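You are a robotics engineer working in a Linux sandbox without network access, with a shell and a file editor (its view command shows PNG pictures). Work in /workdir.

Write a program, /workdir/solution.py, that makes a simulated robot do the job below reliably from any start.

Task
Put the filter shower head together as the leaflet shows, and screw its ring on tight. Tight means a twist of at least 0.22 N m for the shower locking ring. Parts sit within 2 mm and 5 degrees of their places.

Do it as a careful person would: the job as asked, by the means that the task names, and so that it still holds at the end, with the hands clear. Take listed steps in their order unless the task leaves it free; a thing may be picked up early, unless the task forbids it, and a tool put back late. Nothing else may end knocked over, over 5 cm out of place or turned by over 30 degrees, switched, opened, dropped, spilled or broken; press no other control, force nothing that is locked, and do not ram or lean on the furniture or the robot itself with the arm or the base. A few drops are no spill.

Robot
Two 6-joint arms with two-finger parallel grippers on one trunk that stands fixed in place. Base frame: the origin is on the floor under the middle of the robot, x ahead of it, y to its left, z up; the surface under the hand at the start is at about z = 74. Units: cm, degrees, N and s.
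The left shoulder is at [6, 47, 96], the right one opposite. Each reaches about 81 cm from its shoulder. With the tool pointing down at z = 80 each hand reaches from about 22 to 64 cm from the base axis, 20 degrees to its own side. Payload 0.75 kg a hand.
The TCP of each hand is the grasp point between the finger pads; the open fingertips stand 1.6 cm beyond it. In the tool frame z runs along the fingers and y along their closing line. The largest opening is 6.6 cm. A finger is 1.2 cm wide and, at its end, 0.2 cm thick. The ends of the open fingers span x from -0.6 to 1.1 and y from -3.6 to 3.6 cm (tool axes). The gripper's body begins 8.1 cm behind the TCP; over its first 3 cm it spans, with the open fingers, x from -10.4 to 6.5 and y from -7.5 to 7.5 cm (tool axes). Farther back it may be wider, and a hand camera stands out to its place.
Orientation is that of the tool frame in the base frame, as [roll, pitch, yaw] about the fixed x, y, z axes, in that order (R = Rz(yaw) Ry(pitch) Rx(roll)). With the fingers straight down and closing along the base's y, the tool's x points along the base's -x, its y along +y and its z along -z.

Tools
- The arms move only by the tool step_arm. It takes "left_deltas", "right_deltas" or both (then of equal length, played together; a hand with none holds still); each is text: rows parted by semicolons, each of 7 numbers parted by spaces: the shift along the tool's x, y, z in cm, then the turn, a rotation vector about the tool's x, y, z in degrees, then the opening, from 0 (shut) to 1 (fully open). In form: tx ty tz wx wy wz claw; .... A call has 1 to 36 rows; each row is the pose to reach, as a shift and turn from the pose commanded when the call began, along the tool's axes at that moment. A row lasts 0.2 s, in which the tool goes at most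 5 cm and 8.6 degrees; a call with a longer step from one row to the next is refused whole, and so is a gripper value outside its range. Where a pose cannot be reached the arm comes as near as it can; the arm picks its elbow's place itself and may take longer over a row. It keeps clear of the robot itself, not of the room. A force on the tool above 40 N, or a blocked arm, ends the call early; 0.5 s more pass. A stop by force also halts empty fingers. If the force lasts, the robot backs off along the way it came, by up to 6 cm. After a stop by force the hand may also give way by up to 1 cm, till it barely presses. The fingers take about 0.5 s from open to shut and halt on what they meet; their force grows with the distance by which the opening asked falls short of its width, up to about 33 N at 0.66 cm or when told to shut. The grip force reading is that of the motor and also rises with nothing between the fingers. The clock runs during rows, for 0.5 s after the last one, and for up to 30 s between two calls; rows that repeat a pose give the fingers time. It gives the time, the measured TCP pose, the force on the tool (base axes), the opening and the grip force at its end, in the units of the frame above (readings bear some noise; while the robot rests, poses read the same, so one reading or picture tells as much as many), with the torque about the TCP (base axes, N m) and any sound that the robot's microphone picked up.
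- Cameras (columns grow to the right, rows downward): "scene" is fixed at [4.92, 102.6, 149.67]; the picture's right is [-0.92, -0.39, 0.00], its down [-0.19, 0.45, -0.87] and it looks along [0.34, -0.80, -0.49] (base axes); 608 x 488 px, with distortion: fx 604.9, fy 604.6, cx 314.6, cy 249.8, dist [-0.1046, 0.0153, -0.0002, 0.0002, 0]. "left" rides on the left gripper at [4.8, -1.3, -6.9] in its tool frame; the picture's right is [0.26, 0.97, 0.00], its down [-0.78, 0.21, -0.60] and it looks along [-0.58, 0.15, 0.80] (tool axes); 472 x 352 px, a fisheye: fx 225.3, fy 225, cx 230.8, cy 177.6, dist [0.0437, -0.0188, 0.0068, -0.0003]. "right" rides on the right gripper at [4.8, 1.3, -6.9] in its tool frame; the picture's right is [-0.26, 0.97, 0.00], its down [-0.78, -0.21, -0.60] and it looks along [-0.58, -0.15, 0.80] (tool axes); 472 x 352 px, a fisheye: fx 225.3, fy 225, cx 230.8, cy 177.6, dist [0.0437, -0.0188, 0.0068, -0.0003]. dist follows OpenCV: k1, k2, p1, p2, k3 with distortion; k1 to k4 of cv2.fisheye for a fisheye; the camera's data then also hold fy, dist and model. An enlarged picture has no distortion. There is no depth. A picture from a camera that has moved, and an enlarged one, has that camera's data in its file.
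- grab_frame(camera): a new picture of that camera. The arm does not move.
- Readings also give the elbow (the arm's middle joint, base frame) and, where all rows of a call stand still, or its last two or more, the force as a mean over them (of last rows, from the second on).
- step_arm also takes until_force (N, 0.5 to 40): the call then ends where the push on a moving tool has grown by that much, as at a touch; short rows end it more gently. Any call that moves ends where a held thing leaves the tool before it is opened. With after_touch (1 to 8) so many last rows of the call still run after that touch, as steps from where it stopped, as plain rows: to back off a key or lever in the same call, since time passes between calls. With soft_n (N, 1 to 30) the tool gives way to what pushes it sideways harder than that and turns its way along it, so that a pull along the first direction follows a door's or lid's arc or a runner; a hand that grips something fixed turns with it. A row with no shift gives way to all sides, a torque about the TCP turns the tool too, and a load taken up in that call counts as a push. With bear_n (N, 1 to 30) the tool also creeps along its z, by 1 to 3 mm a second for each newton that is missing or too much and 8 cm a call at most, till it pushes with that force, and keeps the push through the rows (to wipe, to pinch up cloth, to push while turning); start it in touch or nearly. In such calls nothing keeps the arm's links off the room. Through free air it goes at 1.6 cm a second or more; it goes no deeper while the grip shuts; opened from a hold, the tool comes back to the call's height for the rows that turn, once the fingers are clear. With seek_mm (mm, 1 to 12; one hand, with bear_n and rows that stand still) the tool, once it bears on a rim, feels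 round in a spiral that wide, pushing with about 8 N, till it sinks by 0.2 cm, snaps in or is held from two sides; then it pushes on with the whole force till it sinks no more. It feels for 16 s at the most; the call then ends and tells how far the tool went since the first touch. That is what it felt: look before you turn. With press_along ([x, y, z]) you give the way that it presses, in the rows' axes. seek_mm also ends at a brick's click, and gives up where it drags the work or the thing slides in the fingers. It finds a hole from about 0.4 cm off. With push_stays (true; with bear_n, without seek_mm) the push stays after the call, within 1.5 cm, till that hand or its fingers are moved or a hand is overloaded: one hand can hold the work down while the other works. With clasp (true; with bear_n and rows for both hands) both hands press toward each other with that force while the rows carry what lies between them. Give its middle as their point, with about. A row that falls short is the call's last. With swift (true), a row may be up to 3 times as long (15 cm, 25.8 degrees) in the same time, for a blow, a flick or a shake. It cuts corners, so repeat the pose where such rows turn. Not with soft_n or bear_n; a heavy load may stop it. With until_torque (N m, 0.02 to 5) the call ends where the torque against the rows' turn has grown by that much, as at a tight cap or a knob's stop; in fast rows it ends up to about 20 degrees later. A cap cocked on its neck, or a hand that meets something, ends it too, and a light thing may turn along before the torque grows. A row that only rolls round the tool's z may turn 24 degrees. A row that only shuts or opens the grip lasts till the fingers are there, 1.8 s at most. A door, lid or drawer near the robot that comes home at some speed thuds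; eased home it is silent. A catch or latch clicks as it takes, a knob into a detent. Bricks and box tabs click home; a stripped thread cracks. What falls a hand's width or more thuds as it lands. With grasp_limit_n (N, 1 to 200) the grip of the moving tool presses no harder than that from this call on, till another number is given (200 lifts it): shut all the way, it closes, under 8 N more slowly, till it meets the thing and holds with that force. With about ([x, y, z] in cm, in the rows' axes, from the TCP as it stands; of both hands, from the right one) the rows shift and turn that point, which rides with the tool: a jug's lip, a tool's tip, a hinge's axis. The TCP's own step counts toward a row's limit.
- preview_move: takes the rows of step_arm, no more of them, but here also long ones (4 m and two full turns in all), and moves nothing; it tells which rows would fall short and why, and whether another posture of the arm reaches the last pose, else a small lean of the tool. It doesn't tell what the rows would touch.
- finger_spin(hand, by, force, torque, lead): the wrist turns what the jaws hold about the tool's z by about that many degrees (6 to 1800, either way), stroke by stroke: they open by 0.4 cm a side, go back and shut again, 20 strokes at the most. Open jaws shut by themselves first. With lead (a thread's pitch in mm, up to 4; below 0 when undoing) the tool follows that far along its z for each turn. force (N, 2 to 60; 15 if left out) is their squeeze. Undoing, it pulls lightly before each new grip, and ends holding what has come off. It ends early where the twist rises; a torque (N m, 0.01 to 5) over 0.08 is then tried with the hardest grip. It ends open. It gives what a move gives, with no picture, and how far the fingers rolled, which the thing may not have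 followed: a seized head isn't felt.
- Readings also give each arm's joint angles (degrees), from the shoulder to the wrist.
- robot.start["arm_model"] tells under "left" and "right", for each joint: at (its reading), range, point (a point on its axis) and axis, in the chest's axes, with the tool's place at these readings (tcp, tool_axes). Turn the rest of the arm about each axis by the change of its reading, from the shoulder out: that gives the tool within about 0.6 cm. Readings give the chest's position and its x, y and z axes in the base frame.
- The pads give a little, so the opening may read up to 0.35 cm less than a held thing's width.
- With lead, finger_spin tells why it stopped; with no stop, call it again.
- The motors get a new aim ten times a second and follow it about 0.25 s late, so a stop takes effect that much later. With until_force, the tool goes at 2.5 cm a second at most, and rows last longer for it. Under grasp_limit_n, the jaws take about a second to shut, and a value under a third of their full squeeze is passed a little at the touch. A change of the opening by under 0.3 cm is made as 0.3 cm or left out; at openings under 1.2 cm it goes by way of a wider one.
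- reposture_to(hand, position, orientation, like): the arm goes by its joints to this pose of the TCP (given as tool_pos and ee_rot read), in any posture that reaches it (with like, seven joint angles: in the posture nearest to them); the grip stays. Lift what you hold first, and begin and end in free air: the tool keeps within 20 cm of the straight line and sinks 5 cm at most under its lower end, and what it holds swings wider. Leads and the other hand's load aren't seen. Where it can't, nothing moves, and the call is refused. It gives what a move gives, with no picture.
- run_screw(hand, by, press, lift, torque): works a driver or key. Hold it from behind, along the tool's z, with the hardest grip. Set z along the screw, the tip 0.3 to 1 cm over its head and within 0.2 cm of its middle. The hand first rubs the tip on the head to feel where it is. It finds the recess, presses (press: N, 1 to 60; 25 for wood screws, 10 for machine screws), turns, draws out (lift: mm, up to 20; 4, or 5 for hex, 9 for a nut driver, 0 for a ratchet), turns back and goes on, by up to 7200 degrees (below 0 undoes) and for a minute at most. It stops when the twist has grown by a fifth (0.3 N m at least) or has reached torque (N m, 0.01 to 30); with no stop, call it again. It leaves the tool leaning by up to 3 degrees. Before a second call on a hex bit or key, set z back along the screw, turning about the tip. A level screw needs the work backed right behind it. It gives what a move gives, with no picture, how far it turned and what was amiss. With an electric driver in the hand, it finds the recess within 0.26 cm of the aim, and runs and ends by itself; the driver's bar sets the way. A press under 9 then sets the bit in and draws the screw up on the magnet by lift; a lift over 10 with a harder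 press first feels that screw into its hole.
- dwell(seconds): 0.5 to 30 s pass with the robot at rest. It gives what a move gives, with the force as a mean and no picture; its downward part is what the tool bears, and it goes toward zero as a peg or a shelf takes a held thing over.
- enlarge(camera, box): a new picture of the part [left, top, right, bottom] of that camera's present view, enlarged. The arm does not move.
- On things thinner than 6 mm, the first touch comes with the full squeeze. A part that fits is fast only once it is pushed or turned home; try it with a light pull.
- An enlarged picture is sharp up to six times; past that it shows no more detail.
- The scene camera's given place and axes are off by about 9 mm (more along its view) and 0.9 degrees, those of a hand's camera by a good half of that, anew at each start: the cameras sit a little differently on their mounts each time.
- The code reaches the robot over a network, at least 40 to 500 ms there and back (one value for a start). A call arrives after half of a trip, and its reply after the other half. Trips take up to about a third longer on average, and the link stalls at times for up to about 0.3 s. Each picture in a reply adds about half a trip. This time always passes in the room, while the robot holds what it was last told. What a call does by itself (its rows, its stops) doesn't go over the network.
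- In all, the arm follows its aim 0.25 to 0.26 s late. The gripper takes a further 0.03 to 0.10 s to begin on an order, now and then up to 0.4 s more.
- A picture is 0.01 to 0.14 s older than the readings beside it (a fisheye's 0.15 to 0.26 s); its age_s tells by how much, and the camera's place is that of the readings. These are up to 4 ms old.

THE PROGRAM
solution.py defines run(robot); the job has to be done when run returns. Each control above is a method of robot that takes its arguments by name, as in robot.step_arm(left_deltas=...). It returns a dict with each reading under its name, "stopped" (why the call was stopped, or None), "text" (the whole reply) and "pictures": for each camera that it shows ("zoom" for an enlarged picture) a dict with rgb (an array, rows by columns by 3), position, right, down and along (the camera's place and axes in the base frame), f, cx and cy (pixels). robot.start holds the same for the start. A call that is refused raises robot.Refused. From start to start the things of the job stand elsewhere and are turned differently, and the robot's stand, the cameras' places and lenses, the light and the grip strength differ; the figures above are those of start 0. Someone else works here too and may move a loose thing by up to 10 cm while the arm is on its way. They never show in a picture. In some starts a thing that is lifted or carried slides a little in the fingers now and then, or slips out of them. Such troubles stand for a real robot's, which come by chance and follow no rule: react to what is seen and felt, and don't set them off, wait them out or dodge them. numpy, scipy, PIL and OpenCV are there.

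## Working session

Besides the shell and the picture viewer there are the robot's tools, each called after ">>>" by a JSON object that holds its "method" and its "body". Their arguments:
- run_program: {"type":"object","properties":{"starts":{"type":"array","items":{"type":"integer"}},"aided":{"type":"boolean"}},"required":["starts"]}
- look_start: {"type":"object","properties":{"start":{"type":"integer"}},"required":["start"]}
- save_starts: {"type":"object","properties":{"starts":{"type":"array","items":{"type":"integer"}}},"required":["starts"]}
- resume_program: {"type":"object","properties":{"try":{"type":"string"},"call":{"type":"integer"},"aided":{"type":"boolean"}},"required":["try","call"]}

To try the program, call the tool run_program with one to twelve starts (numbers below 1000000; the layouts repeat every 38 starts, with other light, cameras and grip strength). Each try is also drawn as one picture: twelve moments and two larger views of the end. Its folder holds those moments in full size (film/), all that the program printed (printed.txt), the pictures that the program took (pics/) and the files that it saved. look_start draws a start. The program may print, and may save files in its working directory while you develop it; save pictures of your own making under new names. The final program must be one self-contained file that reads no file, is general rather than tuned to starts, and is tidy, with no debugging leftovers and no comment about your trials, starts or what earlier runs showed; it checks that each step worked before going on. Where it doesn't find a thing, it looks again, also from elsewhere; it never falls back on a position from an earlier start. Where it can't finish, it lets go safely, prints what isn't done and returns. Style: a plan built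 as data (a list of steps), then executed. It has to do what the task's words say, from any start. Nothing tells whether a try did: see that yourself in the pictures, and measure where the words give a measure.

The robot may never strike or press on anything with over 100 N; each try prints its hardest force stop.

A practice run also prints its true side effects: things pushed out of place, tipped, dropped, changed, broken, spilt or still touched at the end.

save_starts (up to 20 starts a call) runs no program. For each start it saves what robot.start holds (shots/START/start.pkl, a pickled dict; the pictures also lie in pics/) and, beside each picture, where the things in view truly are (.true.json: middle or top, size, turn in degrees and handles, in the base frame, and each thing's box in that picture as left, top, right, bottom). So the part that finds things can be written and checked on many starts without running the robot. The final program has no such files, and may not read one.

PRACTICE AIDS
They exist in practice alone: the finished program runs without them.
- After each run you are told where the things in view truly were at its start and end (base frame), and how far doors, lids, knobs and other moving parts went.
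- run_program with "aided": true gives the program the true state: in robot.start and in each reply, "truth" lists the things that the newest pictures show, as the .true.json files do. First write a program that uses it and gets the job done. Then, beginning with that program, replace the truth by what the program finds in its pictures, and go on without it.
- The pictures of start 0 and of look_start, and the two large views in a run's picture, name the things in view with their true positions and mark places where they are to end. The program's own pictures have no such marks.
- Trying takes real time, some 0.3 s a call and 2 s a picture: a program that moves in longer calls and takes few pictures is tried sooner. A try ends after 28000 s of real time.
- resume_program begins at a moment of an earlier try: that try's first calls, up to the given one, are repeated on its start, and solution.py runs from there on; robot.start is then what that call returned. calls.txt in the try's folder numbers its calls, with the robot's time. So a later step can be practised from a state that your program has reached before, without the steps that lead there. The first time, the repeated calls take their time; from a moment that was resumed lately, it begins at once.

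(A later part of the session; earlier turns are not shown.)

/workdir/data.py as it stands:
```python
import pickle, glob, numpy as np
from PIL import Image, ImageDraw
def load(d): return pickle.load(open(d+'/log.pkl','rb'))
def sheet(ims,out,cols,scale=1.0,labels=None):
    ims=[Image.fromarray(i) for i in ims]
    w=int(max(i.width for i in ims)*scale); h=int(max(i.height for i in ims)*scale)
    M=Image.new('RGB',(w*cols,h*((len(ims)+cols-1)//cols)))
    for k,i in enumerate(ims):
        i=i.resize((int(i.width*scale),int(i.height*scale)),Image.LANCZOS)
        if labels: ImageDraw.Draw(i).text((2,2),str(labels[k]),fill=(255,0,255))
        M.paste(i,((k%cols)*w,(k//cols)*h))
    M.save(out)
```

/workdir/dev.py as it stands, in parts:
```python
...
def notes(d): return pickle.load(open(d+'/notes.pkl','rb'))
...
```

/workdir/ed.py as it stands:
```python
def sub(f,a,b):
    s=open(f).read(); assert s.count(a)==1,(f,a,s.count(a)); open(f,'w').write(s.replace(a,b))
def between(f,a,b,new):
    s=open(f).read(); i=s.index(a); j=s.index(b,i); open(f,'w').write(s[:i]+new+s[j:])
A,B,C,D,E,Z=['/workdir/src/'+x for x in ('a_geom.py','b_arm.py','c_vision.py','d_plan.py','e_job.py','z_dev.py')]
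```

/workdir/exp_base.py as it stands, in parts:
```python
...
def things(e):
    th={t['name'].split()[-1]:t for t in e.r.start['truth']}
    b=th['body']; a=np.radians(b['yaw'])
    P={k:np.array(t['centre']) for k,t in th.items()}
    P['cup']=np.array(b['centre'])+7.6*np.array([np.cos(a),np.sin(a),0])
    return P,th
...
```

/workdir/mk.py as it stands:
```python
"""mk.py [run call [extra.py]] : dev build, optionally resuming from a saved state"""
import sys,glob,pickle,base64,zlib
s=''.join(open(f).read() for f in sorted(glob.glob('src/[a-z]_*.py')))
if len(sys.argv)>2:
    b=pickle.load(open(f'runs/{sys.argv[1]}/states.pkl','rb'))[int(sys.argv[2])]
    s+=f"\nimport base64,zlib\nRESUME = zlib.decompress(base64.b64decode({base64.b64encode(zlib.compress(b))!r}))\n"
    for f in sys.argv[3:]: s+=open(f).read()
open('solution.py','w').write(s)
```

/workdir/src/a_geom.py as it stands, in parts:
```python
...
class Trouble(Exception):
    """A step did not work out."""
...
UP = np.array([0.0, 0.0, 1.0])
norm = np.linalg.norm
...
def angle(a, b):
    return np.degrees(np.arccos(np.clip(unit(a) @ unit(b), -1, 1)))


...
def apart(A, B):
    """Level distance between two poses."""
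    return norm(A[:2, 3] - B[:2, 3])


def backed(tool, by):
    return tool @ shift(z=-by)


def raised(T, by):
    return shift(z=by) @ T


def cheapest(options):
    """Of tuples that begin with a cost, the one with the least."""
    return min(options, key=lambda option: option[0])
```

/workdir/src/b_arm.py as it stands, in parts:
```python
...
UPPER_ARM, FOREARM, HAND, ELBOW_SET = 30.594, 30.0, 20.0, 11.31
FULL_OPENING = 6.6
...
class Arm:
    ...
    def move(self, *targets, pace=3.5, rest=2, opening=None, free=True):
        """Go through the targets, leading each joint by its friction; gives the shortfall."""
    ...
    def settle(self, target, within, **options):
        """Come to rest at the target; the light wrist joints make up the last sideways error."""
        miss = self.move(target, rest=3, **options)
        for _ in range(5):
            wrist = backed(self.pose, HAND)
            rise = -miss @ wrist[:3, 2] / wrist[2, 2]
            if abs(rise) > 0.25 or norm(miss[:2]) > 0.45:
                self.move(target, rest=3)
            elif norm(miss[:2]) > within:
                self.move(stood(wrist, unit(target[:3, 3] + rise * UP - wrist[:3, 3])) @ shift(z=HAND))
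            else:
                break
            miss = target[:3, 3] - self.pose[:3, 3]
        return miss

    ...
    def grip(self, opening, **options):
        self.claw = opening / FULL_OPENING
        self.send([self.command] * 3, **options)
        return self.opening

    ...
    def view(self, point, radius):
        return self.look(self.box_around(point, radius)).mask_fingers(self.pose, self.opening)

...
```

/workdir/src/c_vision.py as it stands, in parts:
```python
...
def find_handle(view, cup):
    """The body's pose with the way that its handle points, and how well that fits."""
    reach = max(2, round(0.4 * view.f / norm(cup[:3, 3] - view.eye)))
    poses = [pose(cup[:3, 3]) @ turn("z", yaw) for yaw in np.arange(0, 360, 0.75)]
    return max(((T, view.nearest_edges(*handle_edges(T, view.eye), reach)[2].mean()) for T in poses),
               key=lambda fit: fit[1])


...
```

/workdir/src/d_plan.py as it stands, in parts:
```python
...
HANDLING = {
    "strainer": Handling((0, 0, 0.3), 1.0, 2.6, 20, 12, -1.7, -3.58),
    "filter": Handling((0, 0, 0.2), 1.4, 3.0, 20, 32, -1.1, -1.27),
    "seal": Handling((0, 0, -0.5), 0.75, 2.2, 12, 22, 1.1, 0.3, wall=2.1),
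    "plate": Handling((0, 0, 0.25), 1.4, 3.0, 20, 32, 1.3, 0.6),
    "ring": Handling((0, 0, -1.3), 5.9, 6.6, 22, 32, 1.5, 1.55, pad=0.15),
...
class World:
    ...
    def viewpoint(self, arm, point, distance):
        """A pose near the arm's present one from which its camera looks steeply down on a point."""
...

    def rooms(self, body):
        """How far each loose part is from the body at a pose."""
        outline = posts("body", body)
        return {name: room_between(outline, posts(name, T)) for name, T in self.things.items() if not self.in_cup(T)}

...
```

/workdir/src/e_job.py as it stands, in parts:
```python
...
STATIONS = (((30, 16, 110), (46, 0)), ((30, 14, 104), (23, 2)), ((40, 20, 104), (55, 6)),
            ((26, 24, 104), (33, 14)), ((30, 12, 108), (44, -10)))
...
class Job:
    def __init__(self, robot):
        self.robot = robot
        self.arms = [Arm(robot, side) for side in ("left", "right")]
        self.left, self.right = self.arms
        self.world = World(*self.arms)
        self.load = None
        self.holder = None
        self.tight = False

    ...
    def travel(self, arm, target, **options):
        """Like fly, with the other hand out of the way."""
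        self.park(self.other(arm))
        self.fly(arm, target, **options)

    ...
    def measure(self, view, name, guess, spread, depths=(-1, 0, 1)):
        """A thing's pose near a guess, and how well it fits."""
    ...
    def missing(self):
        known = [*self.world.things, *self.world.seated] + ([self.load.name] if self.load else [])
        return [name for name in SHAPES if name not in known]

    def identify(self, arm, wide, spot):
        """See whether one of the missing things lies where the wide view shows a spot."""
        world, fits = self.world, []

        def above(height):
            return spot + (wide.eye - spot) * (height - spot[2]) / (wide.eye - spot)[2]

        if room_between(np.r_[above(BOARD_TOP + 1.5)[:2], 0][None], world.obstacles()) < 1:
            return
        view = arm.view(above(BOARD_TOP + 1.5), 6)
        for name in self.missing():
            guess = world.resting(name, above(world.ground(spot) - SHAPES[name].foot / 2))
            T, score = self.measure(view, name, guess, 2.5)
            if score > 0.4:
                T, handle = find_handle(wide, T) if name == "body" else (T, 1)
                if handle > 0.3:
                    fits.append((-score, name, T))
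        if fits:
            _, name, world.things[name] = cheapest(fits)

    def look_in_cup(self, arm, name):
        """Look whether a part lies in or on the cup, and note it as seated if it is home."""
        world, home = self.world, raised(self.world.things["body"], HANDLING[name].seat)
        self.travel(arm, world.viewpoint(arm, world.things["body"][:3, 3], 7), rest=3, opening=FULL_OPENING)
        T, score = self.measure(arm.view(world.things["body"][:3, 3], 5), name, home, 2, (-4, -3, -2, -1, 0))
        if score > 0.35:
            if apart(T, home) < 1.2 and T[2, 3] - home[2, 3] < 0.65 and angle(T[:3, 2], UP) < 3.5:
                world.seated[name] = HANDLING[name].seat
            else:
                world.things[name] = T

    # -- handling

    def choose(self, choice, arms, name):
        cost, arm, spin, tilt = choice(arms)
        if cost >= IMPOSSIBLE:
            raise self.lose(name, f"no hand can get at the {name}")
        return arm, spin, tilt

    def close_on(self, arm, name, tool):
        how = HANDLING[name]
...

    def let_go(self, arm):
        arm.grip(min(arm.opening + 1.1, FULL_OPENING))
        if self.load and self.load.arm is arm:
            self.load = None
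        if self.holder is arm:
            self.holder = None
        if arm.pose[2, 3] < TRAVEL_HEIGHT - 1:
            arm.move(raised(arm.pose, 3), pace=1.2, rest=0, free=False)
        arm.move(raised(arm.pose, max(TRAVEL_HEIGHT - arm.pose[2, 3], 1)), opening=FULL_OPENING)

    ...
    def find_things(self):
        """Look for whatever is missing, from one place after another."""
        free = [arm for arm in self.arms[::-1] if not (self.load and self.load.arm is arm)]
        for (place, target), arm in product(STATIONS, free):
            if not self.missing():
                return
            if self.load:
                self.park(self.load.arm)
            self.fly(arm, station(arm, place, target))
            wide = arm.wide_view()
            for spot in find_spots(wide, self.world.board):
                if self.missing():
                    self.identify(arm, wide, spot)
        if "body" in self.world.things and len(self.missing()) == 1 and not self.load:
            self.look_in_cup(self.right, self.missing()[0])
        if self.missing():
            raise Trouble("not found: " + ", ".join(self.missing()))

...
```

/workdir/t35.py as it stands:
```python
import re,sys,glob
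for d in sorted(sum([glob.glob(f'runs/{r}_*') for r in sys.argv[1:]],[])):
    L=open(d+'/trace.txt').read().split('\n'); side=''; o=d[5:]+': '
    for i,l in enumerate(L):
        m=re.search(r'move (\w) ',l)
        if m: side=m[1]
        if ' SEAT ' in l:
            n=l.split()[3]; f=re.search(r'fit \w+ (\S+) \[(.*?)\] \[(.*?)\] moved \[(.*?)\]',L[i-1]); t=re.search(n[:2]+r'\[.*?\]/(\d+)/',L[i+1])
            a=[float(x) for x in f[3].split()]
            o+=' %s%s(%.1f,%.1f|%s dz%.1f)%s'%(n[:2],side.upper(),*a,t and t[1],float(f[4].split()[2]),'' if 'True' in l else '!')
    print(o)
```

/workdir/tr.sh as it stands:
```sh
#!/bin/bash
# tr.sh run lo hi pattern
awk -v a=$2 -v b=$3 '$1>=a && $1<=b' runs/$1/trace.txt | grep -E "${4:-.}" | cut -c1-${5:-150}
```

```bash
cd /workdir; ./tr.sh 023_start12 40 125 "move|grip|TROUBLE|choose|SEAT|LOW|STIR|OPENED|step_arm|ALIGN|TRUTH|held|fit strainer 0.[3-9]|fit body" 175 | cut -c1-175 | head -120
```

```text
 40   62.6       move r [ 38.7 -14.1  79.9] miss [-0.   -0.13 -0.11] q [44. 34. 92.  2. 56. -1.] 
 41   64.6       move r [ 38.7 -14.   77.4] miss [-0.11  0.15  0.15] q [44. 37. 92.  2. 52. -1.] 
 42   65.8       move r [ 38.7 -14.   77.3] miss [-0.01  0.12  0.06] q [44. 37. 92.  3. 53. -2.] 
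 43   67.1       move r [ 38.7 -14.   77.2] miss [-0.02  0.12 -0.01] q [44. 37. 92.  3. 53. -2.] 
 44   68.9    grip right 0.0 -> 0.88 22.7
 45   70.6       move r [ 38.8 -14.2  79.7] miss [0.14 0.12 0.31] q [43. 34. 92.  4. 56. -2.] [-2.6, -1.8, -8.4]
 46   73.8       move r [31.   2.9 85.8] miss [-0.13  0.31  0.33] q [62. 48. 53.  3. 82. -2.] 
 47   73.8    fit strainer 0.56 [31.13  2.46 83.62] [-0.8  0.8] moved [ 0.18  0.03 -0.11]
 47   73.8    held strainer [ 0.13 -0.06  1.81] [0.7 1.9]
 47   73.8    fit body 0.64 [30.82  2.58 79.63] [-0.  0.] moved [ 0.   -0.18  0.2 ]
 47   73.8 ALIGN strainer [0.06 0.33 3.98] 1.18 bo[32.0, 10.0]/0/79.8/-100 st[30.8, 2.4]/1/85.4/30
 48   75.8       move r [30.9  2.7 84.7] miss [-0.11 -0.28 -0.18] q [62. 48. 54.  4. 79. -3.] 
 49   75.8    fit strainer 0.58 [30.85  2.8  83.22] [ 0.6 -0.7] moved [-0.09 -0.09  0.19]
 49   75.8    held strainer [ 0.25 -0.01  1.63] [0.3 0.9]
 49   75.8    fit body 0.45 [30.81  2.49 79.52] [0.  0.1] moved [-0.   -0.09 -0.12]
 49   75.8 ALIGN strainer [-0.31 -0.02  3.7 ] 0.92 bo[32.0, 10.0]/0/79.8/-100 st[30.6, 2.8]/1/84.8/30
 50   78.4       move r [30.9  2.7 81.9] miss [ 0.08 -0.06 -0.15] q [62. 50. 57.  3. 75. -2.] 
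 51   79.6       move r [30.9  2.7 82. ] miss [0.12 0.22 0.24] q [62. 50. 57.  2. 75. -2.] 
 52   80.9       move r [30.9  2.7 81.8] miss [ 0.07 -0.02  0.  ] q [62. 50. 57.  2. 75. -2.] 
 53   82.1       move r [30.9  2.7 81.8] miss [ 0.08 -0.02  0.03] q [62. 50. 57.  2. 75. -2.] 
 54   83.4       move r [30.9  2.7 81.7] miss [0.02 0.05 0.06] q [62. 50. 57.  2. 74. -2.] 
 54   83.4 LOW [0.02 0.05 0.18]
 55   83.4    fit strainer 0.62 [30.81  2.44 80.05] [0. 0.] moved [-0.01 -0.01 -0.  ]
 55   83.4    held strainer [ 0.26 -0.01  1.63] [0.  0.4]
 55   83.4    fit body 0.63 [30.87  2.53 79.66] [-0.  -0.1] moved [0.06 0.04 0.14]
 55   83.4 ALIGN strainer [ 0.1  -0.04  0.39] 0.05 bo[32.0, 10.0]/0/79.8/-100 st[30.6, 2.4]/0/81.6/30
 56   86.4       move r [30.9  2.7 80.7] miss [-0.11 -0.22 -0.89] q [62. 50. 57.  2. 74. -3.] [-12.1, -21.2, 9.1]
 57   90.7 STIR [31.25  3.17 80.95]
 58   93.0       move r [30.9  2.7 80.1] miss [-0.29 -0.29 -0.33] q [62. 51. 57.  3. 73. -2.] [-4.3, -9.3, 2.9]
 59   94.9       move r [30.9  2.7 79.4] miss [-0.22 -0.26 -0.23] q [62. 52. 57.  2. 72. -2.] [4.5, 6.7, 4.5]
 60   96.8    grip right 1.98 -> 1.97 0.0
 61   96.8 OPENED bo[32.2, 10.3]/0/79.8/-100 st[31.0, 2.8]/0/77.7/27
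 62   98.3       move r [31.1  3.  82.7] miss [-0.11 -0.05  0.39] q [62. 50. 56.  2. 75. -2.] [-2.0, -3.0, -8.5]
 63   99.7       move r [31.3  3.  87. ] miss [-0.04  0.03  0.35] q [62. 47. 52.  2. 82. -2.] 
 64  101.3       move r [30.8  2.5 86.5] miss [-0.18 -0.01 -0.1 ] q [62. 46. 55.  2. 81. -1.] 
 65  101.3    fit strainer 0.53 [31.    2.77 76.6 ] [1.6 0.7] moved [0.18 0.28 0.67]
 65  101.3 SEAT strainer False
 65  101.3 TRUTH bo[32.2, 10.3]/0/79.8/-100 st[31.0, 2.8]/0/77.7/27 fi[50.1, 23.6]/0/78.4/58 se[50.4, -2.0]/0/76.0/-9 pl[41.4, -21.3]/22/77.5/-62 ri[33.6, -5.6]/0/77.1/-86
 65  101.3 TROUBLE the strainer is not seated
 66  103.2    grip right 6.6 -> 6.6 0.0
 67  104.6       move r [31.   2.5 87.6] miss [ 0.08 -0.   -0.04] q [62. 45. 54.  2. 82. -1.] 
 67  104.6 choose strainer right (165, 0)
 68  106.2       move r [31.4  3.2 86.5] miss [ 0.04 -0.04 -0.64] q [62. 49. 48.  3. 85. -3.] 
 69  106.2    fit strainer 0.57 [31.15  2.96 75.98] [-0.  -0.5] moved [ 0.16  0.19 -0.62]
 69  106.2 choose strainer right (165, 0)
 70  108.8       move r [31.3  3.2 81.4] miss [-0.13 -0.1  -0.14] q [62. 51. 54.  2. 75. -2.] 
 71  108.8    fit strainer 0.51 [31.17  2.87 76.11] [ 0.5 -0.3] moved [ 0.01 -0.09  0.13]
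 72  110.5       move r [31.3  3.1 80.5] miss [ 0.08 -0.03  0.26] q [62. 52. 55.  3. 74. -3.] 
 73  112.3       move r [31.3  3.1 78. ] miss [-0.09 -0.18 -1.95] q [62. 52. 56.  2. 73. -2.] 
 74  113.5 step_arm stopped in row 3 (right hand): the force on the tool passed its limit at 51 N (the readings are from after the stop); the commanded pose is now the measure
 74  113.5 TROUBLE the right arm was stopped: stopped in row 3 (right hand): the force on the tool passed its limit at 51 N (the readings are from after the stop); the command
 75  114.9    grip right 6.17 -> 6.15 0.1
 76  116.2       move r [31.4  3.3 83. ] miss [-0.03  0.08  0.01] q [62. 50. 54.  2. 76. -2.] [-1.3, -2.7, -6.9]
 77  117.6       move r [31.4  3.3 87. ] miss [-0.03  0.01 -0.1 ] q [62. 48. 51.  2. 82. -2.] 
 77  117.6 choose strainer left (45, 0)
 78  121.6       move r [ 28. -36.  98.] miss [ 0.22  0.26 -0.33] q [ 25. -22. 127.   2.  75.  24.] 
 79  124.8       move l [31.4  2.6 86. ] miss [ 0.2  -0.66  1.6 ] q [-59.  38.  73.  -4.  70.  -6.] 
 80  124.8    fit strainer 0.75 [31.12  3.25 75.73] [-0.1  0.4] moved [-0.04  0.38 -0.38]
 80  124.8 choose strainer left (45, 0)
 81  127.1       move l [31.3  3.  81.1] miss [-0.21  0.56 -0.59] q [-60.  39.  76.  -4.  62.  -7.] 
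 82  127.1    fit strainer 0.76 [31.07  3.27 75.73] [-0.1  0.4] moved [-0.05  0.02 -0.  ]
 83  128.8       move l [31.2  3.1 80.1] miss [ 0.05 -0.15  0.25] q [-59.  40.  79.  -4.  59.  -6.] 
 84  130.7       move l [31.2  3.  77.6] miss [-0.11  0.2  -1.77] q [-60.  41.  79.  -4.  58.  -7.] 
 85  131.7 step_arm stopped in row 2 (left hand): the force on the tool passed its limit at 40 N (the readings are from after the stop); the commanded pose is now the measured
 85  131.7 TROUBLE the left arm was stopped: stopped in row 2 (left hand): the force on the tool passed its limit at 40 N (the readings are from after the stop); the commanded
 86  137.7    grip left 3.51 -> 2.45 0.1
 87  139.0       move l [31.4  2.7 82.5] miss [ 0.19 -0.2   0.48] q [-60.  38.  78.  -4.  61.  -7.] [-1.7, 0.3, -11.3]
 88  141.3       move l [31.2  2.9 87. ] miss [ 0.17 -0.13  0.13] q [-60.  34.  76.  -4.  68.  -7.] 
 88  141.3 choose strainer left (0, 0)
 89  145.3       move l [31.   3.  85.6] miss [-0.05  0.07  0.26] q [-60.  36.  76.  -4.  67.  39.] 
 90  145.3    fit strainer 0.23 [30.79  0.95 76.81] [21.3 -4.7] moved [-0.28 -2.32  1.08]
 90  145.3 TROUBLE the strainer is not where it was
 91  151.9    grip left 3.55 -> 2.45 0.2
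 92  153.2       move l [31.   3.1 88.2] miss [ 0.09 -0.15  0.05] q [-60.  33.  74.  -4.  71.  38.] [-0.7, 1.4, -10.7]
 93  154.9       move l [30.9  3.2 89.2] miss [-0.06  0.11 -0.28] q [-60.  32.  73.  -4.  73.  38.] 
 94  157.4       move r [ 30. -16. 110.] miss [-0.65 -0.17  1.16] q [ 53. -13. 104.  -4.  60.  40.] 
 96  157.4    fit strainer 0.0 [19.29 12.04 73.69] [0. 0.] moved [-2.43 -2.53 -0.73]
 97  157.4    fit strainer 0.0 [18.   22.14 73.41] [0. 0.] moved [-2.44 -2.43 -1.01]
 98  157.4    fit strainer 0.0 [20.07 -0.35 74.2 ] [0. 0.] moved [-2.42 -2.62 -0.22]
 99  157.4    fit strainer 0.0 [19.56  6.09 73.92] [0. 0.] moved [-2.42 -2.58 -0.5 ]
100  157.4    fit strainer 0.13 [46.61 12.82 75.72] [-18.9  25.3] moved [-0.01 -2.5   0.1 ]
101  157.4    fit strainer 0.0 [19.03 16.19 73.55] [0. 0.] moved [-2.43 -2.48 -0.87]
102  157.4    fit strainer 0.0 [20.58 -6.25 74.5 ] [0. 0.] moved [-2.42 -2.62  0.08]
103  157.4    fit strainer 0.18 [59.53 37.5  74.51] [ 0.6 19. ] moved [-2.44 -2.71  0.09]
104  157.4    fit strainer 0.0 [ 20.83 -11.34  74.79] [0. 0.] moved [-2.43 -2.58  0.37]
105  165.2       move l [ 30.  16. 110.] miss [ 0.42 -0.51 -0.55] q [-55. -17. 105.   3.  57. -44.] 
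107  165.2    fit strainer 0.12 [28.96 29.53 74.66] [-3.9 -1.3] moved [-1.22 -0.23  0.24]
108  165.2    fit strainer 0.06 [44.01 42.91 73.89] [ 1.8 -1.2] moved [ 1.27  1.35 -0.53]
109  165.2    fit strainer 0.1 [ 71.4  -29.42  74.37] [-0.6 -0.1] moved [-1.6  -1.24 -0.05]
110  165.2    fit strainer 0.21 [35.44 30.55 75.63] [ 0.4 28.1] moved [0.13 1.3  1.21]
111  165.2    fit strainer 0.0 [21.31 -1.16 76.47] [0. 0.] moved [-2.46 -1.78  1.88]
112  165.2    fit strainer 0.15 [48.91 22.43 76.98] [-0.6  2.7] moved [2.04 2.44 1.36]
113  165.2    fit strainer 0.18 [28.09 25.55 74.55] [22.3 19.8] moved [ 1.26 -0.35  0.05]
114  165.2    fit strainer 0.12 [35.75 22.61 75.45] [-3.  -2.3] moved [-2.16  1.62 -0.17]
115  165.2    fit strainer 0.11 [36.8  34.06 74.04] [21.3 23.9] moved [-2.61 -2.37 -0.38]
116  172.3       move r [ 30. -14. 104.] miss [-0.01  0.03 -0.07] q [41.  4. 92. 27. 81. 22.] 
118  172.3    fit strainer 0.05 [ 70.96 -26.66  75.63] [-3. -0.] moved [1.61 0.86 1.21]
119  172.3    fit strainer 0.02 [34.12 36.43 74.62] [ 3.2 -1.6] moved [2.49 0.04 0.2 ]
120  176.0       move l [ 30.  14. 104.] miss [-0.22  0.08  0.61] q [-41.   5.  92. -29.  78. -25.] 
122  176.0    fit strainer 0.05 [39.59 22.64 75.9 ] [-0.3  0.3] moved [1.9  0.42 0.28]
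123  176.0    fit strainer 0.1 [ 29.64 -18.01  75.26] [-0.7 -2.1] moved [-1.58 -1.96 -0.36]
124  176.0    fit strainer 0.09 [50.78  3.7  76.52] [-2.3 -0.2] moved [-0.33 -1.37  0.9 ]
125  176.0    fit strainer 0.16 [25.8  21.83 74.86] [-18.1 -23.1] moved [-1.7   1.1  -0.76]
```

View /workdir/runs/023_start12/film.png

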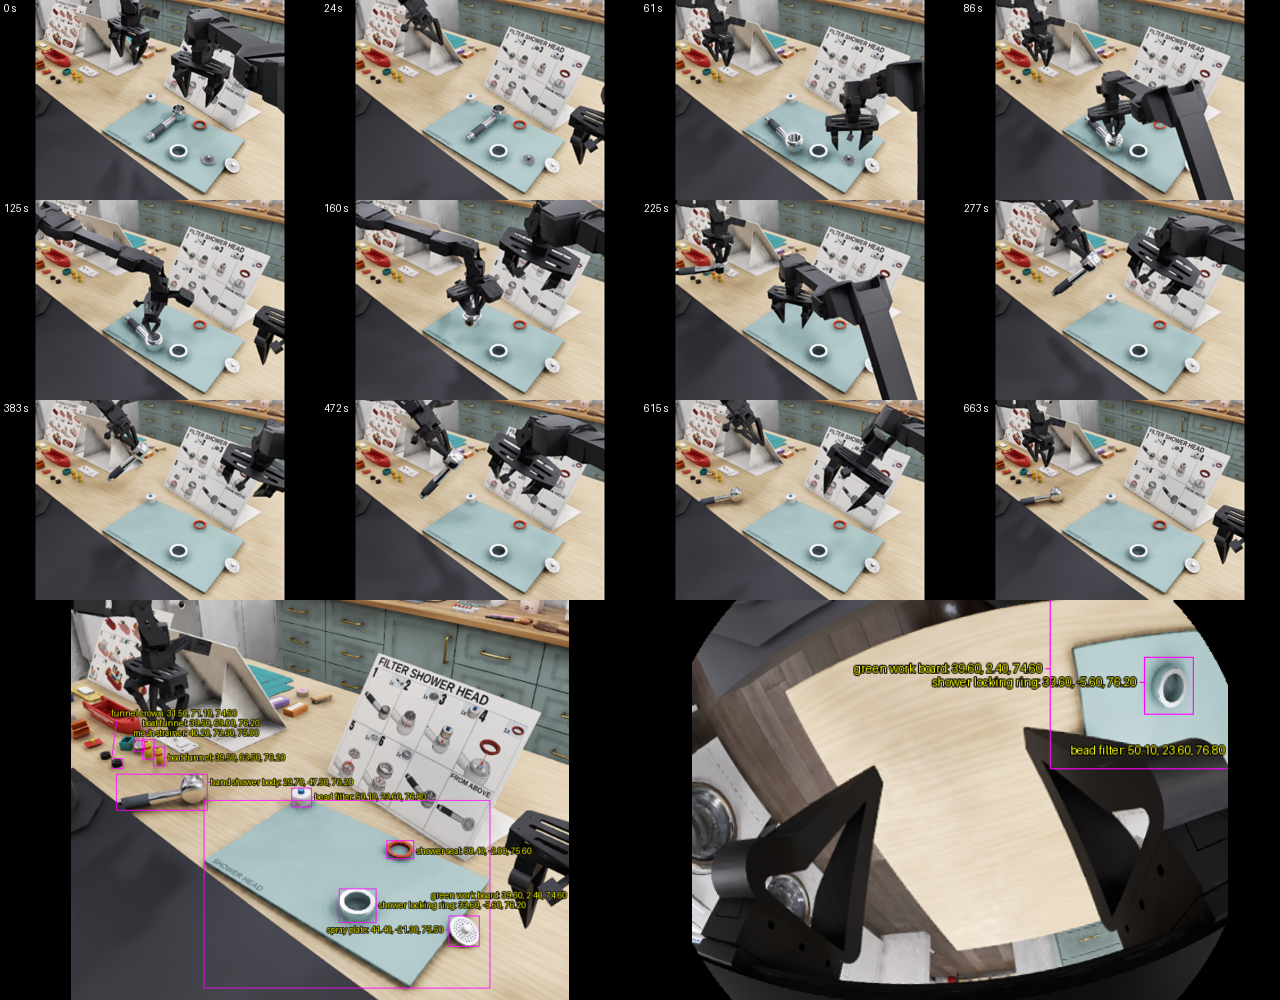

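```bash
cd /workdir && python3 t35.py 023 | cut -c1-260 | grep -v start12; for s in 1 4 8 9; do echo == $s; for c in $(grep TROUBLE runs/023_start$s/trace.txt | awk '{print $1}'); do ./tr.sh 023_start$s $((c-5)) $((c+9)) "grip|TROUBLE|SEAT|LOW|STIR|OPENED|ALIGN|TRUTH|hsnap|handle|FOUND|PUTD" 190; echo; done; done
```

```text
023_start1:  stL(0.0,0.5|0 dz0.1) fiL(-0.1,1.6|0 dz0.1) seR(-0.3,-0.4|0 dz-0.0) plR(-0.4,-0.2|0 dz0.1) riL(0.1,0.6|0 dz0.1)
023_start10:  stR(-0.6,-0.2|0 dz-0.0) fiR(0.2,-0.0|0 dz-0.2) seR(-0.6,-0.6|0 dz-0.1) plL(-1.3,-0.3|0 dz0.1) riR(-0.2,-0.3|0 dz-0.1)
023_start16:  stR(-0.2,-0.3|0 dz-0.1) fiL(-0.1,-0.7|0 dz-0.1) seR(-0.4,-0.3|0 dz-0.1) plR(-0.6,-0.5|0 dz0.1) riR(-0.0,-0.2|0 dz-0.0)
023_start4:  stL(-0.0,0.2|0 dz-0.0) fiR(2.4,-0.3|0 dz0.2) seR(0.1,-0.6|0 dz-0.1) plR(-0.0,-0.4|0 dz-0.1) riR(0.5,0.1|0 dz0.1)
023_start6:  stR(0.3,-0.2|0 dz-0.0) fiL(0.9,1.7|0 dz-0.1) seR(0.1,-0.2|0 dz-0.1) plR(-0.2,-0.4|0 dz-0.0) riR(0.4,0.0|0 dz0.0)
023_start8:  stR(0.1,0.1|0 dz0.0) fiR(0.6,0.1|0 dz0.1) seL(0.0,1.3|0 dz0.1) plR(-0.4,-0.2|0 dz0.1) riL(-8.5,14.9|19 dz-0.1)! riL(-0.2,0.3|0 dz0.1)
023_start9:  stR(0.1,-0.6|0 dz0.1) fiL(-2.0,2.4|0 dz-0.0) seL(-0.9,0.4|0 dz-0.1) plR(-1.7,-2.8|3 dz0.1) riL(0.2,0.4|0 dz-0.1)
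== 1
138  198.5 SEAT plate True
138  198.5 TRUTH bo[41.0, 3.3]/0/79.8/-97 st[40.0, -4.2]/0/77.7/9 fi[40.0, -4.2]/0/79.5/-114 se[40.0, -4.2]/0/80.1/131 pl[40.0, -4.2]/0/81.5/114 ri[33.5, 1.2]/0/77.1/-88
142  204.2 TROUBLE the ring is not where it was
143  205.9    grip right 6.6 -> 6.56 0.1

167  239.7 LOW [-0.01 -0.    0.01]
168  239.7 ALIGN ring [0.01 0.02 2.89] 0.34 bo[41.0, 3.3]/0/79.8/-97 ri[40.0, -4.2]/0/82.7/-101
170  247.0 STIR [40.32 -4.27 82.83]
170  247.0 TROUBLE the ring does not go in
171  248.2    grip left 0.0 -> 5.83 18.9
174  251.4 ALIGN ring [ 0.23 -0.06  7.04] 0.23 bo[41.0, 3.3]/0/79.8/-97 ri[39.9, -4.5]/0/86.8/-101
176  253.3 ALIGN ring [0.08 0.09 5.56] 0.27 bo[41.0, 3.3]/0/79.8/-97 ri[40.1, -4.3]/0/85.4/-102

== 4
 31   38.9    hsnap 0.82 [ 0.34 -0.29 -0.  ]
 34   44.0    grip left 0.0 -> 2.35 22.0
 35   46.8 TROUBLE the left arm was stopped: stopped in row 9 (left hand): the held thing left the tool; the commanded pose is now the measured one
 36   48.0    grip left 0.0 -> 0.0 15.4
 37   49.2    grip left 1.1 -> 1.1 0.1
 42   54.3    handle 0.62 54.75

133  198.7    grip right 0.0 -> 0.0 0.9
133  198.7 TROUBLE the fingers missed the seal
134  200.1    grip right 1.1 -> 1.1 0.0

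== 8
189  320.0    grip left 6.6 -> 6.61 0.1
190  320.0 OPENED bo[35.1, 6.7]/0/79.8/-88 ri[35.2, -0.5]/19/82.6/-119
194  325.1 SEAT ring False
194  325.1 TRUTH bo[35.1, 6.7]/0/79.8/-88 st[35.4, -0.9]/0/77.7/38 fi[35.4, -1.0]/0/79.5/-130 se[35.4, -0.8]/0/80.1/152 pl[35.4, -0.8]/0/81.5/117 ri[35.2, -0.5]/19/82.6/-119
194  325.1 TROUBLE the ring is not seated
195  327.6    grip left 6.6 -> 6.61 0.2
203  340.4    grip left 0.0 -> 5.83 19.2

== 9
 19   25.8    handle 0.78 6.75
 21   28.7    hsnap 0.02 [ 0.02 -0.21  0.  ]
 21   28.7 TROUBLE the body is not where it was
 22   30.3    grip left 6.6 -> 6.6 0.1
 27   35.5    handle 0.55 6.0
```

```bash
cd /workdir && ./tr.sh 023_start4 122 142 "grip|move|fit seal 0.[3-9]|TROU|choose" 150; echo; ./tr.sh 023_start8 176 190 "grip|move|ALIGN|held|STIR|OPEN|choose" 150; echo; ./tr.sh 023_start9 16 28 "fit body|hsnap|handle|FOUND" 150;  python3 - <<'E'
from dev import *
for d,ii,nm in (('023_start4',range(120,140),'seal'),('023_start9',range(15,28),'body')):
    st,log=load('runs/'+d)
    for i in ii:
        for t in log[i][2].get('truth') or []:
            if t['name'].split()[-1]==nm and log[i][0]=='enlarge': print(d,i,t['centre'],t['tilt'],t['yaw'])
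E
```

```text
123  184.0       move r [32.8 -3.1 84. ] miss [0.06 0.07 0.2 ] q [59. 30. 94. -6. 38.  5.] [-1.5, -2.5, -8.8]
124  185.3       move r [32.7 -3.2 87. ] miss [0.04 0.1  0.12] q [60. 27. 93. -6. 43.  5.] 
125  187.3       move r [32.8 -3.  87.1] miss [-0.16 -0.   -0.27] q [59. 38. 70. -2. 73. -2.] 
126  187.3    fit filter 0.69 [32.59 -2.77 78.97] [ 2.4 -0.3] moved [-0.19  0.23  0.17]
126  187.3 choose seal right (60, 0)
127  190.6       move r [ 27.4 -16.4  85.2] miss [-0.13 -0.15 -0.14] q [ 56.  15. 112.  -5.  53.  -5.] 
128  190.6    fit seal 0.9 [ 29.18 -18.74  76.12] [ 0.4 -0.2] moved [-0.21 -0.95 -0.03]
128  190.6 choose seal right (60, 0)
129  193.0       move r [ 27.6 -17.4  80.7] miss [ 0.05 -0.12 -0.01] q [ 54.  20. 116.  -2.  45.  -8.] 
130  193.0    fit seal 0.86 [ 29.28 -18.73  76.17] [ 0.7 -0.4] moved [0.1  0.01 0.06]
131  194.9       move r [ 27.6 -17.4  79.7] miss [0.   0.09 0.01] q [ 53.  22. 116.  -1.  44.  -9.] 
132  196.9       move r [ 27.5 -17.4  77.2] miss [0.02 0.02 0.03] q [ 53.  26. 116.  -1.  40.  -9.] 
133  198.7    grip right 0.0 -> 0.0 0.9
133  198.7 TROUBLE the fingers missed the seal
134  200.1    grip right 1.1 -> 1.1 0.0
135  201.4       move r [ 27.4 -17.4  80. ] miss [ 0.09  0.02 -0.06] q [ 54.  21. 116.  -1.  45.  -9.] [-1.6, -1.4, -8.6]
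136  202.8       move r [ 27.3 -17.4  87. ] miss [ 0.15  0.02 -0.15] q [ 54.  12. 113.  -1.  57.  -9.] 
136  202.8 choose seal right (15, 0)
137  205.8       move r [ 29.2 -16.7  85.3] miss [-0.25  0.05  0.08] q [ 52.  17. 110.  -1.  54.  34.] 
138  205.8    fit seal 0.89 [ 32.6  -17.54  76.07] [-0.3 -0.1] moved [ 3.32  1.19 -0.1 ]
138  205.8 choose seal right (45, 0)
139  209.6       move r [ 31.3 -15.8  80.7] miss [-0.09 -0.14  0.03] q [ 51.  25. 107.  -2.  49.   4.] 
140  209.6    fit seal 0.87 [ 32.68 -17.65  76.16] [ 0.3 -0. ] moved [ 0.08 -0.11  0.09]
141  211.6       move r [ 31.4 -15.9  79.7] miss [ 0.25 -0.01  0.16] q [ 50.  26. 108.  -1.  47.   3.] 
142  213.4       move r [ 31.4 -15.9  77.2] miss [ 0.01  0.2  -0.02] q [ 50.  30. 108.  -2.  45.   3.] 

176  297.4       move l [42.3  3.5 77.5] miss [ 0.21  0.08 -0.16] q [-50.  56.  53.   1.  73. -33.] 
177  298.8       move l [42.3  3.5 77.6] miss [ 0.02 -0.04  0.14] q [-50.  56.  53.   2.  72. -33.] 
178  300.5    grip left 0.0 -> 5.83 19.2
179  302.3       move l [42.3  3.6 80. ] miss [ 0.05 -0.11  0.51] q [-50.  55.  53.   1.  75. -33.] [0.4, -2.2, -7.3]
180  305.6       move l [35.8 -1.6 86.9] miss [ 0.12 -0.18  0.14] q [-59.  50.  47.   2.  85.   2.] 
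181  305.6    fit ring 0.74 [35.65 -1.35 86.45] [-0.7 -0.2] moved [0.06 0.02 0.01]
181  305.6    held ring [0.1  0.01 0.27] [0.  0.2]
181  305.6    fit stack 0.63 [35.61 -1.45 79.83] [ 0.  -0.1] moved [-0.1   0.1   0.01]
181  305.6 ALIGN ring [-0.1   0.04  6.62] 0.76 bo[35.1, 6.7]/0/79.8/-88 ri[35.4, -0.9]/1/86.5/-133
182  308.2       move l [35.7 -1.5 85.5] miss [-0.2   0.02 -0.05] q [-58.  51.  48.   1.  83.   3.] 
183  308.2    fit ring 0.69 [35.81 -1.47 85.24] [0.  0.6] moved [-0.  0.  0.]
183  308.2    held ring [0.1  0.01 0.27] [0.1 0.2]
183  308.2    fit stack 0.59 [35.62 -1.47 79.79] [-0.1  0.1] moved [ 0.   -0.02 -0.04]
183  308.2 ALIGN ring [0.   0.2  5.45] 0.57 bo[35.1, 6.7]/0/79.8/-88 ri[35.6, -1.0]/0/85.3/-133
184  311.5       move l [35.7 -1.6 82.9] miss [-0.03 -0.06  0.12] q [-58.  53.  49.   1.  80.   3.] 
185  312.9       move l [35.7 -1.6 82.8] miss [ 0.03 -0.02  0.04] q [-58.  53.  49.   1.  80.   3.] 
186  312.9    fit ring 0.59 [35.59 -1.44 82.5 ] [ 0.3 -0.3] moved [-0.    0.01 -0.  ]
186  312.9    held ring [0.11 0.01 0.27] [0.2 0.4]
186  312.9    fit stack 0.63 [35.58 -1.42 79.86] [-0.  -0.2] moved [-0.04  0.05  0.06]
186  312.9 ALIGN ring [0.02 0.01 2.64] 0.4 bo[35.1, 6.7]/0/79.8/-88 ri[35.4, -1.0]/1/82.5/-133
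187  316.8       move l [35.7 -1.6 81.7] miss [-0.03  0.14 -0.13] q [-58.  54.  50.   1.  78.   2.] [3.0, -3.2, 5.1]
188  318.4       move l [35.7 -1.6 81.6] miss [-0.07  0.15 -0.19] q [-58.  54.  50.   1.  78.   2.] [8.8, -13.6, 9.5]
189  320.0    grip left 6.6 -> 6.61 0.1
190  320.0 OPENED bo[35.1, 6.7]/0/79.8/-88 ri[35.2, -0.5]/19/82.6/-119

 18   25.8    fit body 0.69 [48.36 15.03 79.38] [-0.2 -0.1] moved [-0.15  0.39 -0.61]
 19   25.8    handle 0.78 6.75
 21   28.7    hsnap 0.02 [ 0.02 -0.21  0.  ]
 27   35.5    fit body 0.66 [52.69  9.07 79.91] [-0.1  0. ] moved [-1.1  -1.6   0.11]
 27   35.5    handle 0.55 6.0
023_start4 122 [29.2, -19.0, 75.6] 0 69.0
023_start4 126 [29.2, -19.0, 75.6] 0 69.0
023_start4 128 [29.2, -19.0, 75.6] 0 69.0
023_start4 130 [29.2, -19.0, 75.6] 0 69.0
023_start4 138 [32.7, -18.0, 75.6] 0 68.0
023_start9 15 [40.7, 14.0, 77.5] 0 5.0
023_start9 18 [40.7, 14.0, 77.5] 0 5.0
023_start9 19 [40.7, 14.0, 77.5] 0 5.0
023_start9 21 [44.8, 8.8, 77.5] 0 4.0
023_start9 26 [44.8, 8.8, 77.5] 0 4.0
023_start9 27 [44.8, 8.8, 77.5] 0 4.0
```

```bash
cd /workdir && python3 - <<'E'
from ed import *
between(E,'''        world, home = self.world, raised(self.world.things["body"], HANDLING[name].seat)
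''','''    # -- handling
''','''        world, cup = self.world, self.world.things["body"]
        for distance in (7, 10):
            self.travel(arm, world.viewpoint(arm, cup[:3, 3], distance), rest=3, opening=FULL_OPENING)
            T, score = self.measure(arm.view(cup[:3, 3], 5), name, raised(cup, HANDLING[name].seat), 2, range(-4, 1))
            if score > 0.35:
                world.things[name] = T
                if world.is_home(name):
                    del world.things[name]
                    world.seated[name] = HANDLING[name].seat
                    return

''')
sub(D,'''    def rooms(self, body):
''','''    def is_home(self, name):
        """Whether a part is seated: sunk into the bore, or level on top of it."""
        how, T, cup = HANDLING[name], self.things[name], self.things["body"]
        height = T[2, 3] - cup[2, 3]
        if how.seat < 0:
            return apart(T, cup) < 1.5 and height < how.release + 0.6
        return apart(T, cup) < 1.2 and height < how.seat + 0.7 and angle(T[:3, 2], UP) < 3.5

    def rooms(self, body):
''')
sub(E,'''    def let_go(self, arm):
        arm.grip(min(arm.opening + 1.1, FULL_OPENING))
''','''    def let_go(self, arm):
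        """Open the fingers a little, but not so that they wedge in the cup, and rise."""
        if arm.claw == 0:
            arm.grip(min(arm.opening + 1.1, FULL_OPENING))
        if arm.opening < arm.claw * FULL_OPENING - 0.15:
            arm.grip(arm.opening - 0.3)
''')
sub(B,'''        miss = self.move(target, rest=3, **options)
        for _ in range(5):
            wrist = backed(self.pose, HAND)
            rise = -miss @ wrist[:3, 2] / wrist[2, 2]
            if abs(rise) > 0.25 or norm(miss[:2]) > 0.45:
                self.move(target, rest=3)
''','''        miss, push = self.move(target, rest=3, **options), 0
        for _ in range(5):
            wrist = backed(self.pose, HAND)
            rise = -miss @ wrist[:3, 2] / wrist[2, 2]
            if abs(rise) > 0.25 or norm(miss[:2]) > 0.45:
                push -= miss[2]
                if push > 1.5:
                    break
                self.move(target, rest=3)
''')
E
grep -n "settle" src/*.py; python3 mk.py; python3 -c "import solution"
```

```text
src/b_arm.py:145:    def settle(self, target, within, **options):
src/e_job.py:148:        if norm(arm.settle(tool, 0.12, pace=0.8)) > 0.6:
src/e_job.py:258:        arm.settle(raised(tool, entry + clearance), 0.06, pace=0.8)
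src/z_dev.py:105:    def settled(r, arm, *a, **k):
src/z_dev.py:112:    wrap(Arm, 'settle', settled)
```

```bash
cd /workdir && python3 - <<'E'
from dev import *
import collections
out=[]
for d in sorted(glob.glob('runs/02[0-3]_*')):
    N=notes(d); by=collections.defaultdict(list)
    for i,kind,k in N:
        if kind=='fit' and i<60: by[k['pic']].append((round(float(k['q']),2),k['name']))
    for p,v in by.items():
        names={n for _,n in v}
        if len(v)>=2 and len(names)==len(v) and not(len(v)==2 and v[1][1] in('body','stack') and p>30):
            v=sorted(v,reverse=True)
            if v[0][0]>0.4: out.append((round(v[0][0]-v[1][0],2),d[5:],p,v[:2]))
for o in sorted(out)[:14]: print(o)
print(len(out))
E
grep -h -B1 "ROLL 1 " runs/02[1-3]*/trace.txt | grep RING | awk '{for(i=1;i<=NF;i++) if($i=="in") print $(i-1)}' | tr '\n' ' '; echo; for d in runs/02[1-3]*; do grep "ROLL 1 " $d/trace.txt | tail -1 | sed 's/.*\[\(.*\)\] 5.*/\1/' | awk '{printf "%s ", $3}'; done; echo; python3 - <<'E'
from dev import *
import collections,re
c=collections.Counter()
for d in sorted(glob.glob('runs/02[2-3]_*')):
    st,log=load(d)
    for n,k,r in log:
        for l in r.get('text','').split('\n'):
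            if not re.match(r'(left_|right_|clock|chest|left joints|right joints)',l): c[re.sub(r'[\d.]+','#',l)[:110]]+=1
for k,v in c.most_common(25): print(v,k)
E
```

```text
(0.07, '021_start13', 10, [(0.52, 'body'), (0.45, 'strainer')])
(0.1, '023_start12', 11, [(0.43, 'body'), (0.33, 'plate')])
(0.11, '022_start11', 13, [(0.41, 'filter'), (0.3, 'ring')])
(0.11, '023_start4', 11, [(0.55, 'plate'), (0.44, 'seal')])
(0.12, '023_start10', 11, [(0.6, 'plate'), (0.48, 'seal')])
(0.14, '021_start5', 10, [(0.63, 'plate'), (0.49, 'seal')])
(0.14, '023_start1', 11, [(0.59, 'plate'), (0.45, 'seal')])
(0.15, '020_start5', 10, [(0.63, 'plate'), (0.48, 'seal')])
(0.15, '022_start11', 11, [(0.57, 'body'), (0.42, 'strainer')])
(0.16, '021_start13', 12, [(0.63, 'plate'), (0.47, 'seal')])
(0.17, '023_start10', 10, [(0.56, 'body'), (0.39, 'plate')])
(0.18, '023_start9', 12, [(0.55, 'body'), (0.37, 'ring')])
(0.2, '021_start0', 15, [(0.5, 'strainer'), (0.3, 'plate')])
(0.23, '023_start1', 10, [(0.65, 'body'), (0.42, 'plate')])
101

0.58 0.58 0.6 0.61 0.55 0.59 0.55 0.59 0.56 0.58 0.55 0.57 0.57 0.59 
1325 # times; it has an f, cx and cy of its own
132 stops so far: #, the hardest at # N
11 stopped in row # (right hand): the torque grew by the amount asked; the commanded pose is now the measured one
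2 stopped in row # (right hand): the held thing left the tool; the commanded pose is now the measured one
1 stopped in row # (right hand): the force on the tool passed its limit at # N (the readings are from after the 
1 stopped in row # (left hand): the force on the tool passed its limit at # N (the readings are from after the s
1 heard: thud
1 stopped in row # (left hand): the held thing left the tool; the commanded pose is now the measured one
```

```bash
cd /workdir && python3 - <<'E'
from ed import *
sub(E,'''            if score > 0.4:
                T, handle = find_handle(wide, T) if name == "body" else (T, 1)
                if handle > 0.3:
                    fits.append((-score, name, T))
''','''            if score > 0.4 and name == "body":
                T, handle = find_handle(wide, T)
                score = (score + 0.15) * (handle > 0.3)
            fits.append((-score, name, T))
        cost, name, T = cheapest(fits)
        if -cost > 0.4:
            world.things[name] = T
''')
sub(E,'''        if fits:
            _, name, world.things[name] = cheapest(fits)
''','')
sub(E,'''        for (place, target), arm in product(STATIONS, free):
''','''        for (place, target), arm in product(self.stations, free):
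''')
sub(E,'''        if self.missing():
            raise Trouble("not found: " + ", ".join(self.missing()))
''','''        missing = self.missing()
        if missing:
            self.stations.append(self.stations.pop(0))
            self.world.things = {name: T for name, T in self.world.things.items() if name == "body"}
            raise Trouble("not found: " + ", ".join(missing))
''')
sub(E,'''        """Look for whatever is missing, from one place after another."""
''','''        """Look for whatever is missing from one place after another; failing that, all parts are sought anew."""
''')
sub(E,'''        self.load = None
        self.holder = None
''','''        self.stations = list(STATIONS)
        self.load = None
        self.holder = None
''')
E
python3 mk.py; python3 -c "import solution"; sed -n '/def identify/,/def look_in_cup/p' src/e_job.py
```

```text
    def identify(self, arm, wide, spot):
        """See whether one of the missing things lies where the wide view shows a spot."""
        world, fits = self.world, []

        def above(height):
            return spot + (wide.eye - spot) * (height - spot[2]) / (wide.eye - spot)[2]

        if room_between(np.r_[above(BOARD_TOP + 1.5)[:2], 0][None], world.obstacles()) < 1:
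            return
        view = arm.view(above(BOARD_TOP + 1.5), 6)
        for name in self.missing():
            guess = world.resting(name, above(world.ground(spot) - SHAPES[name].foot / 2))
            T, score = self.measure(view, name, guess, 2.5)
            if score > 0.4 and name == "body":
                T, handle = find_handle(wide, T)
                score = (score + 0.15) * (handle > 0.3)
            fits.append((-score, name, T))
        cost, name, T = cheapest(fits)
        if -cost > 0.4:
            world.things[name] = T

    def look_in_cup(self, arm, name):
```

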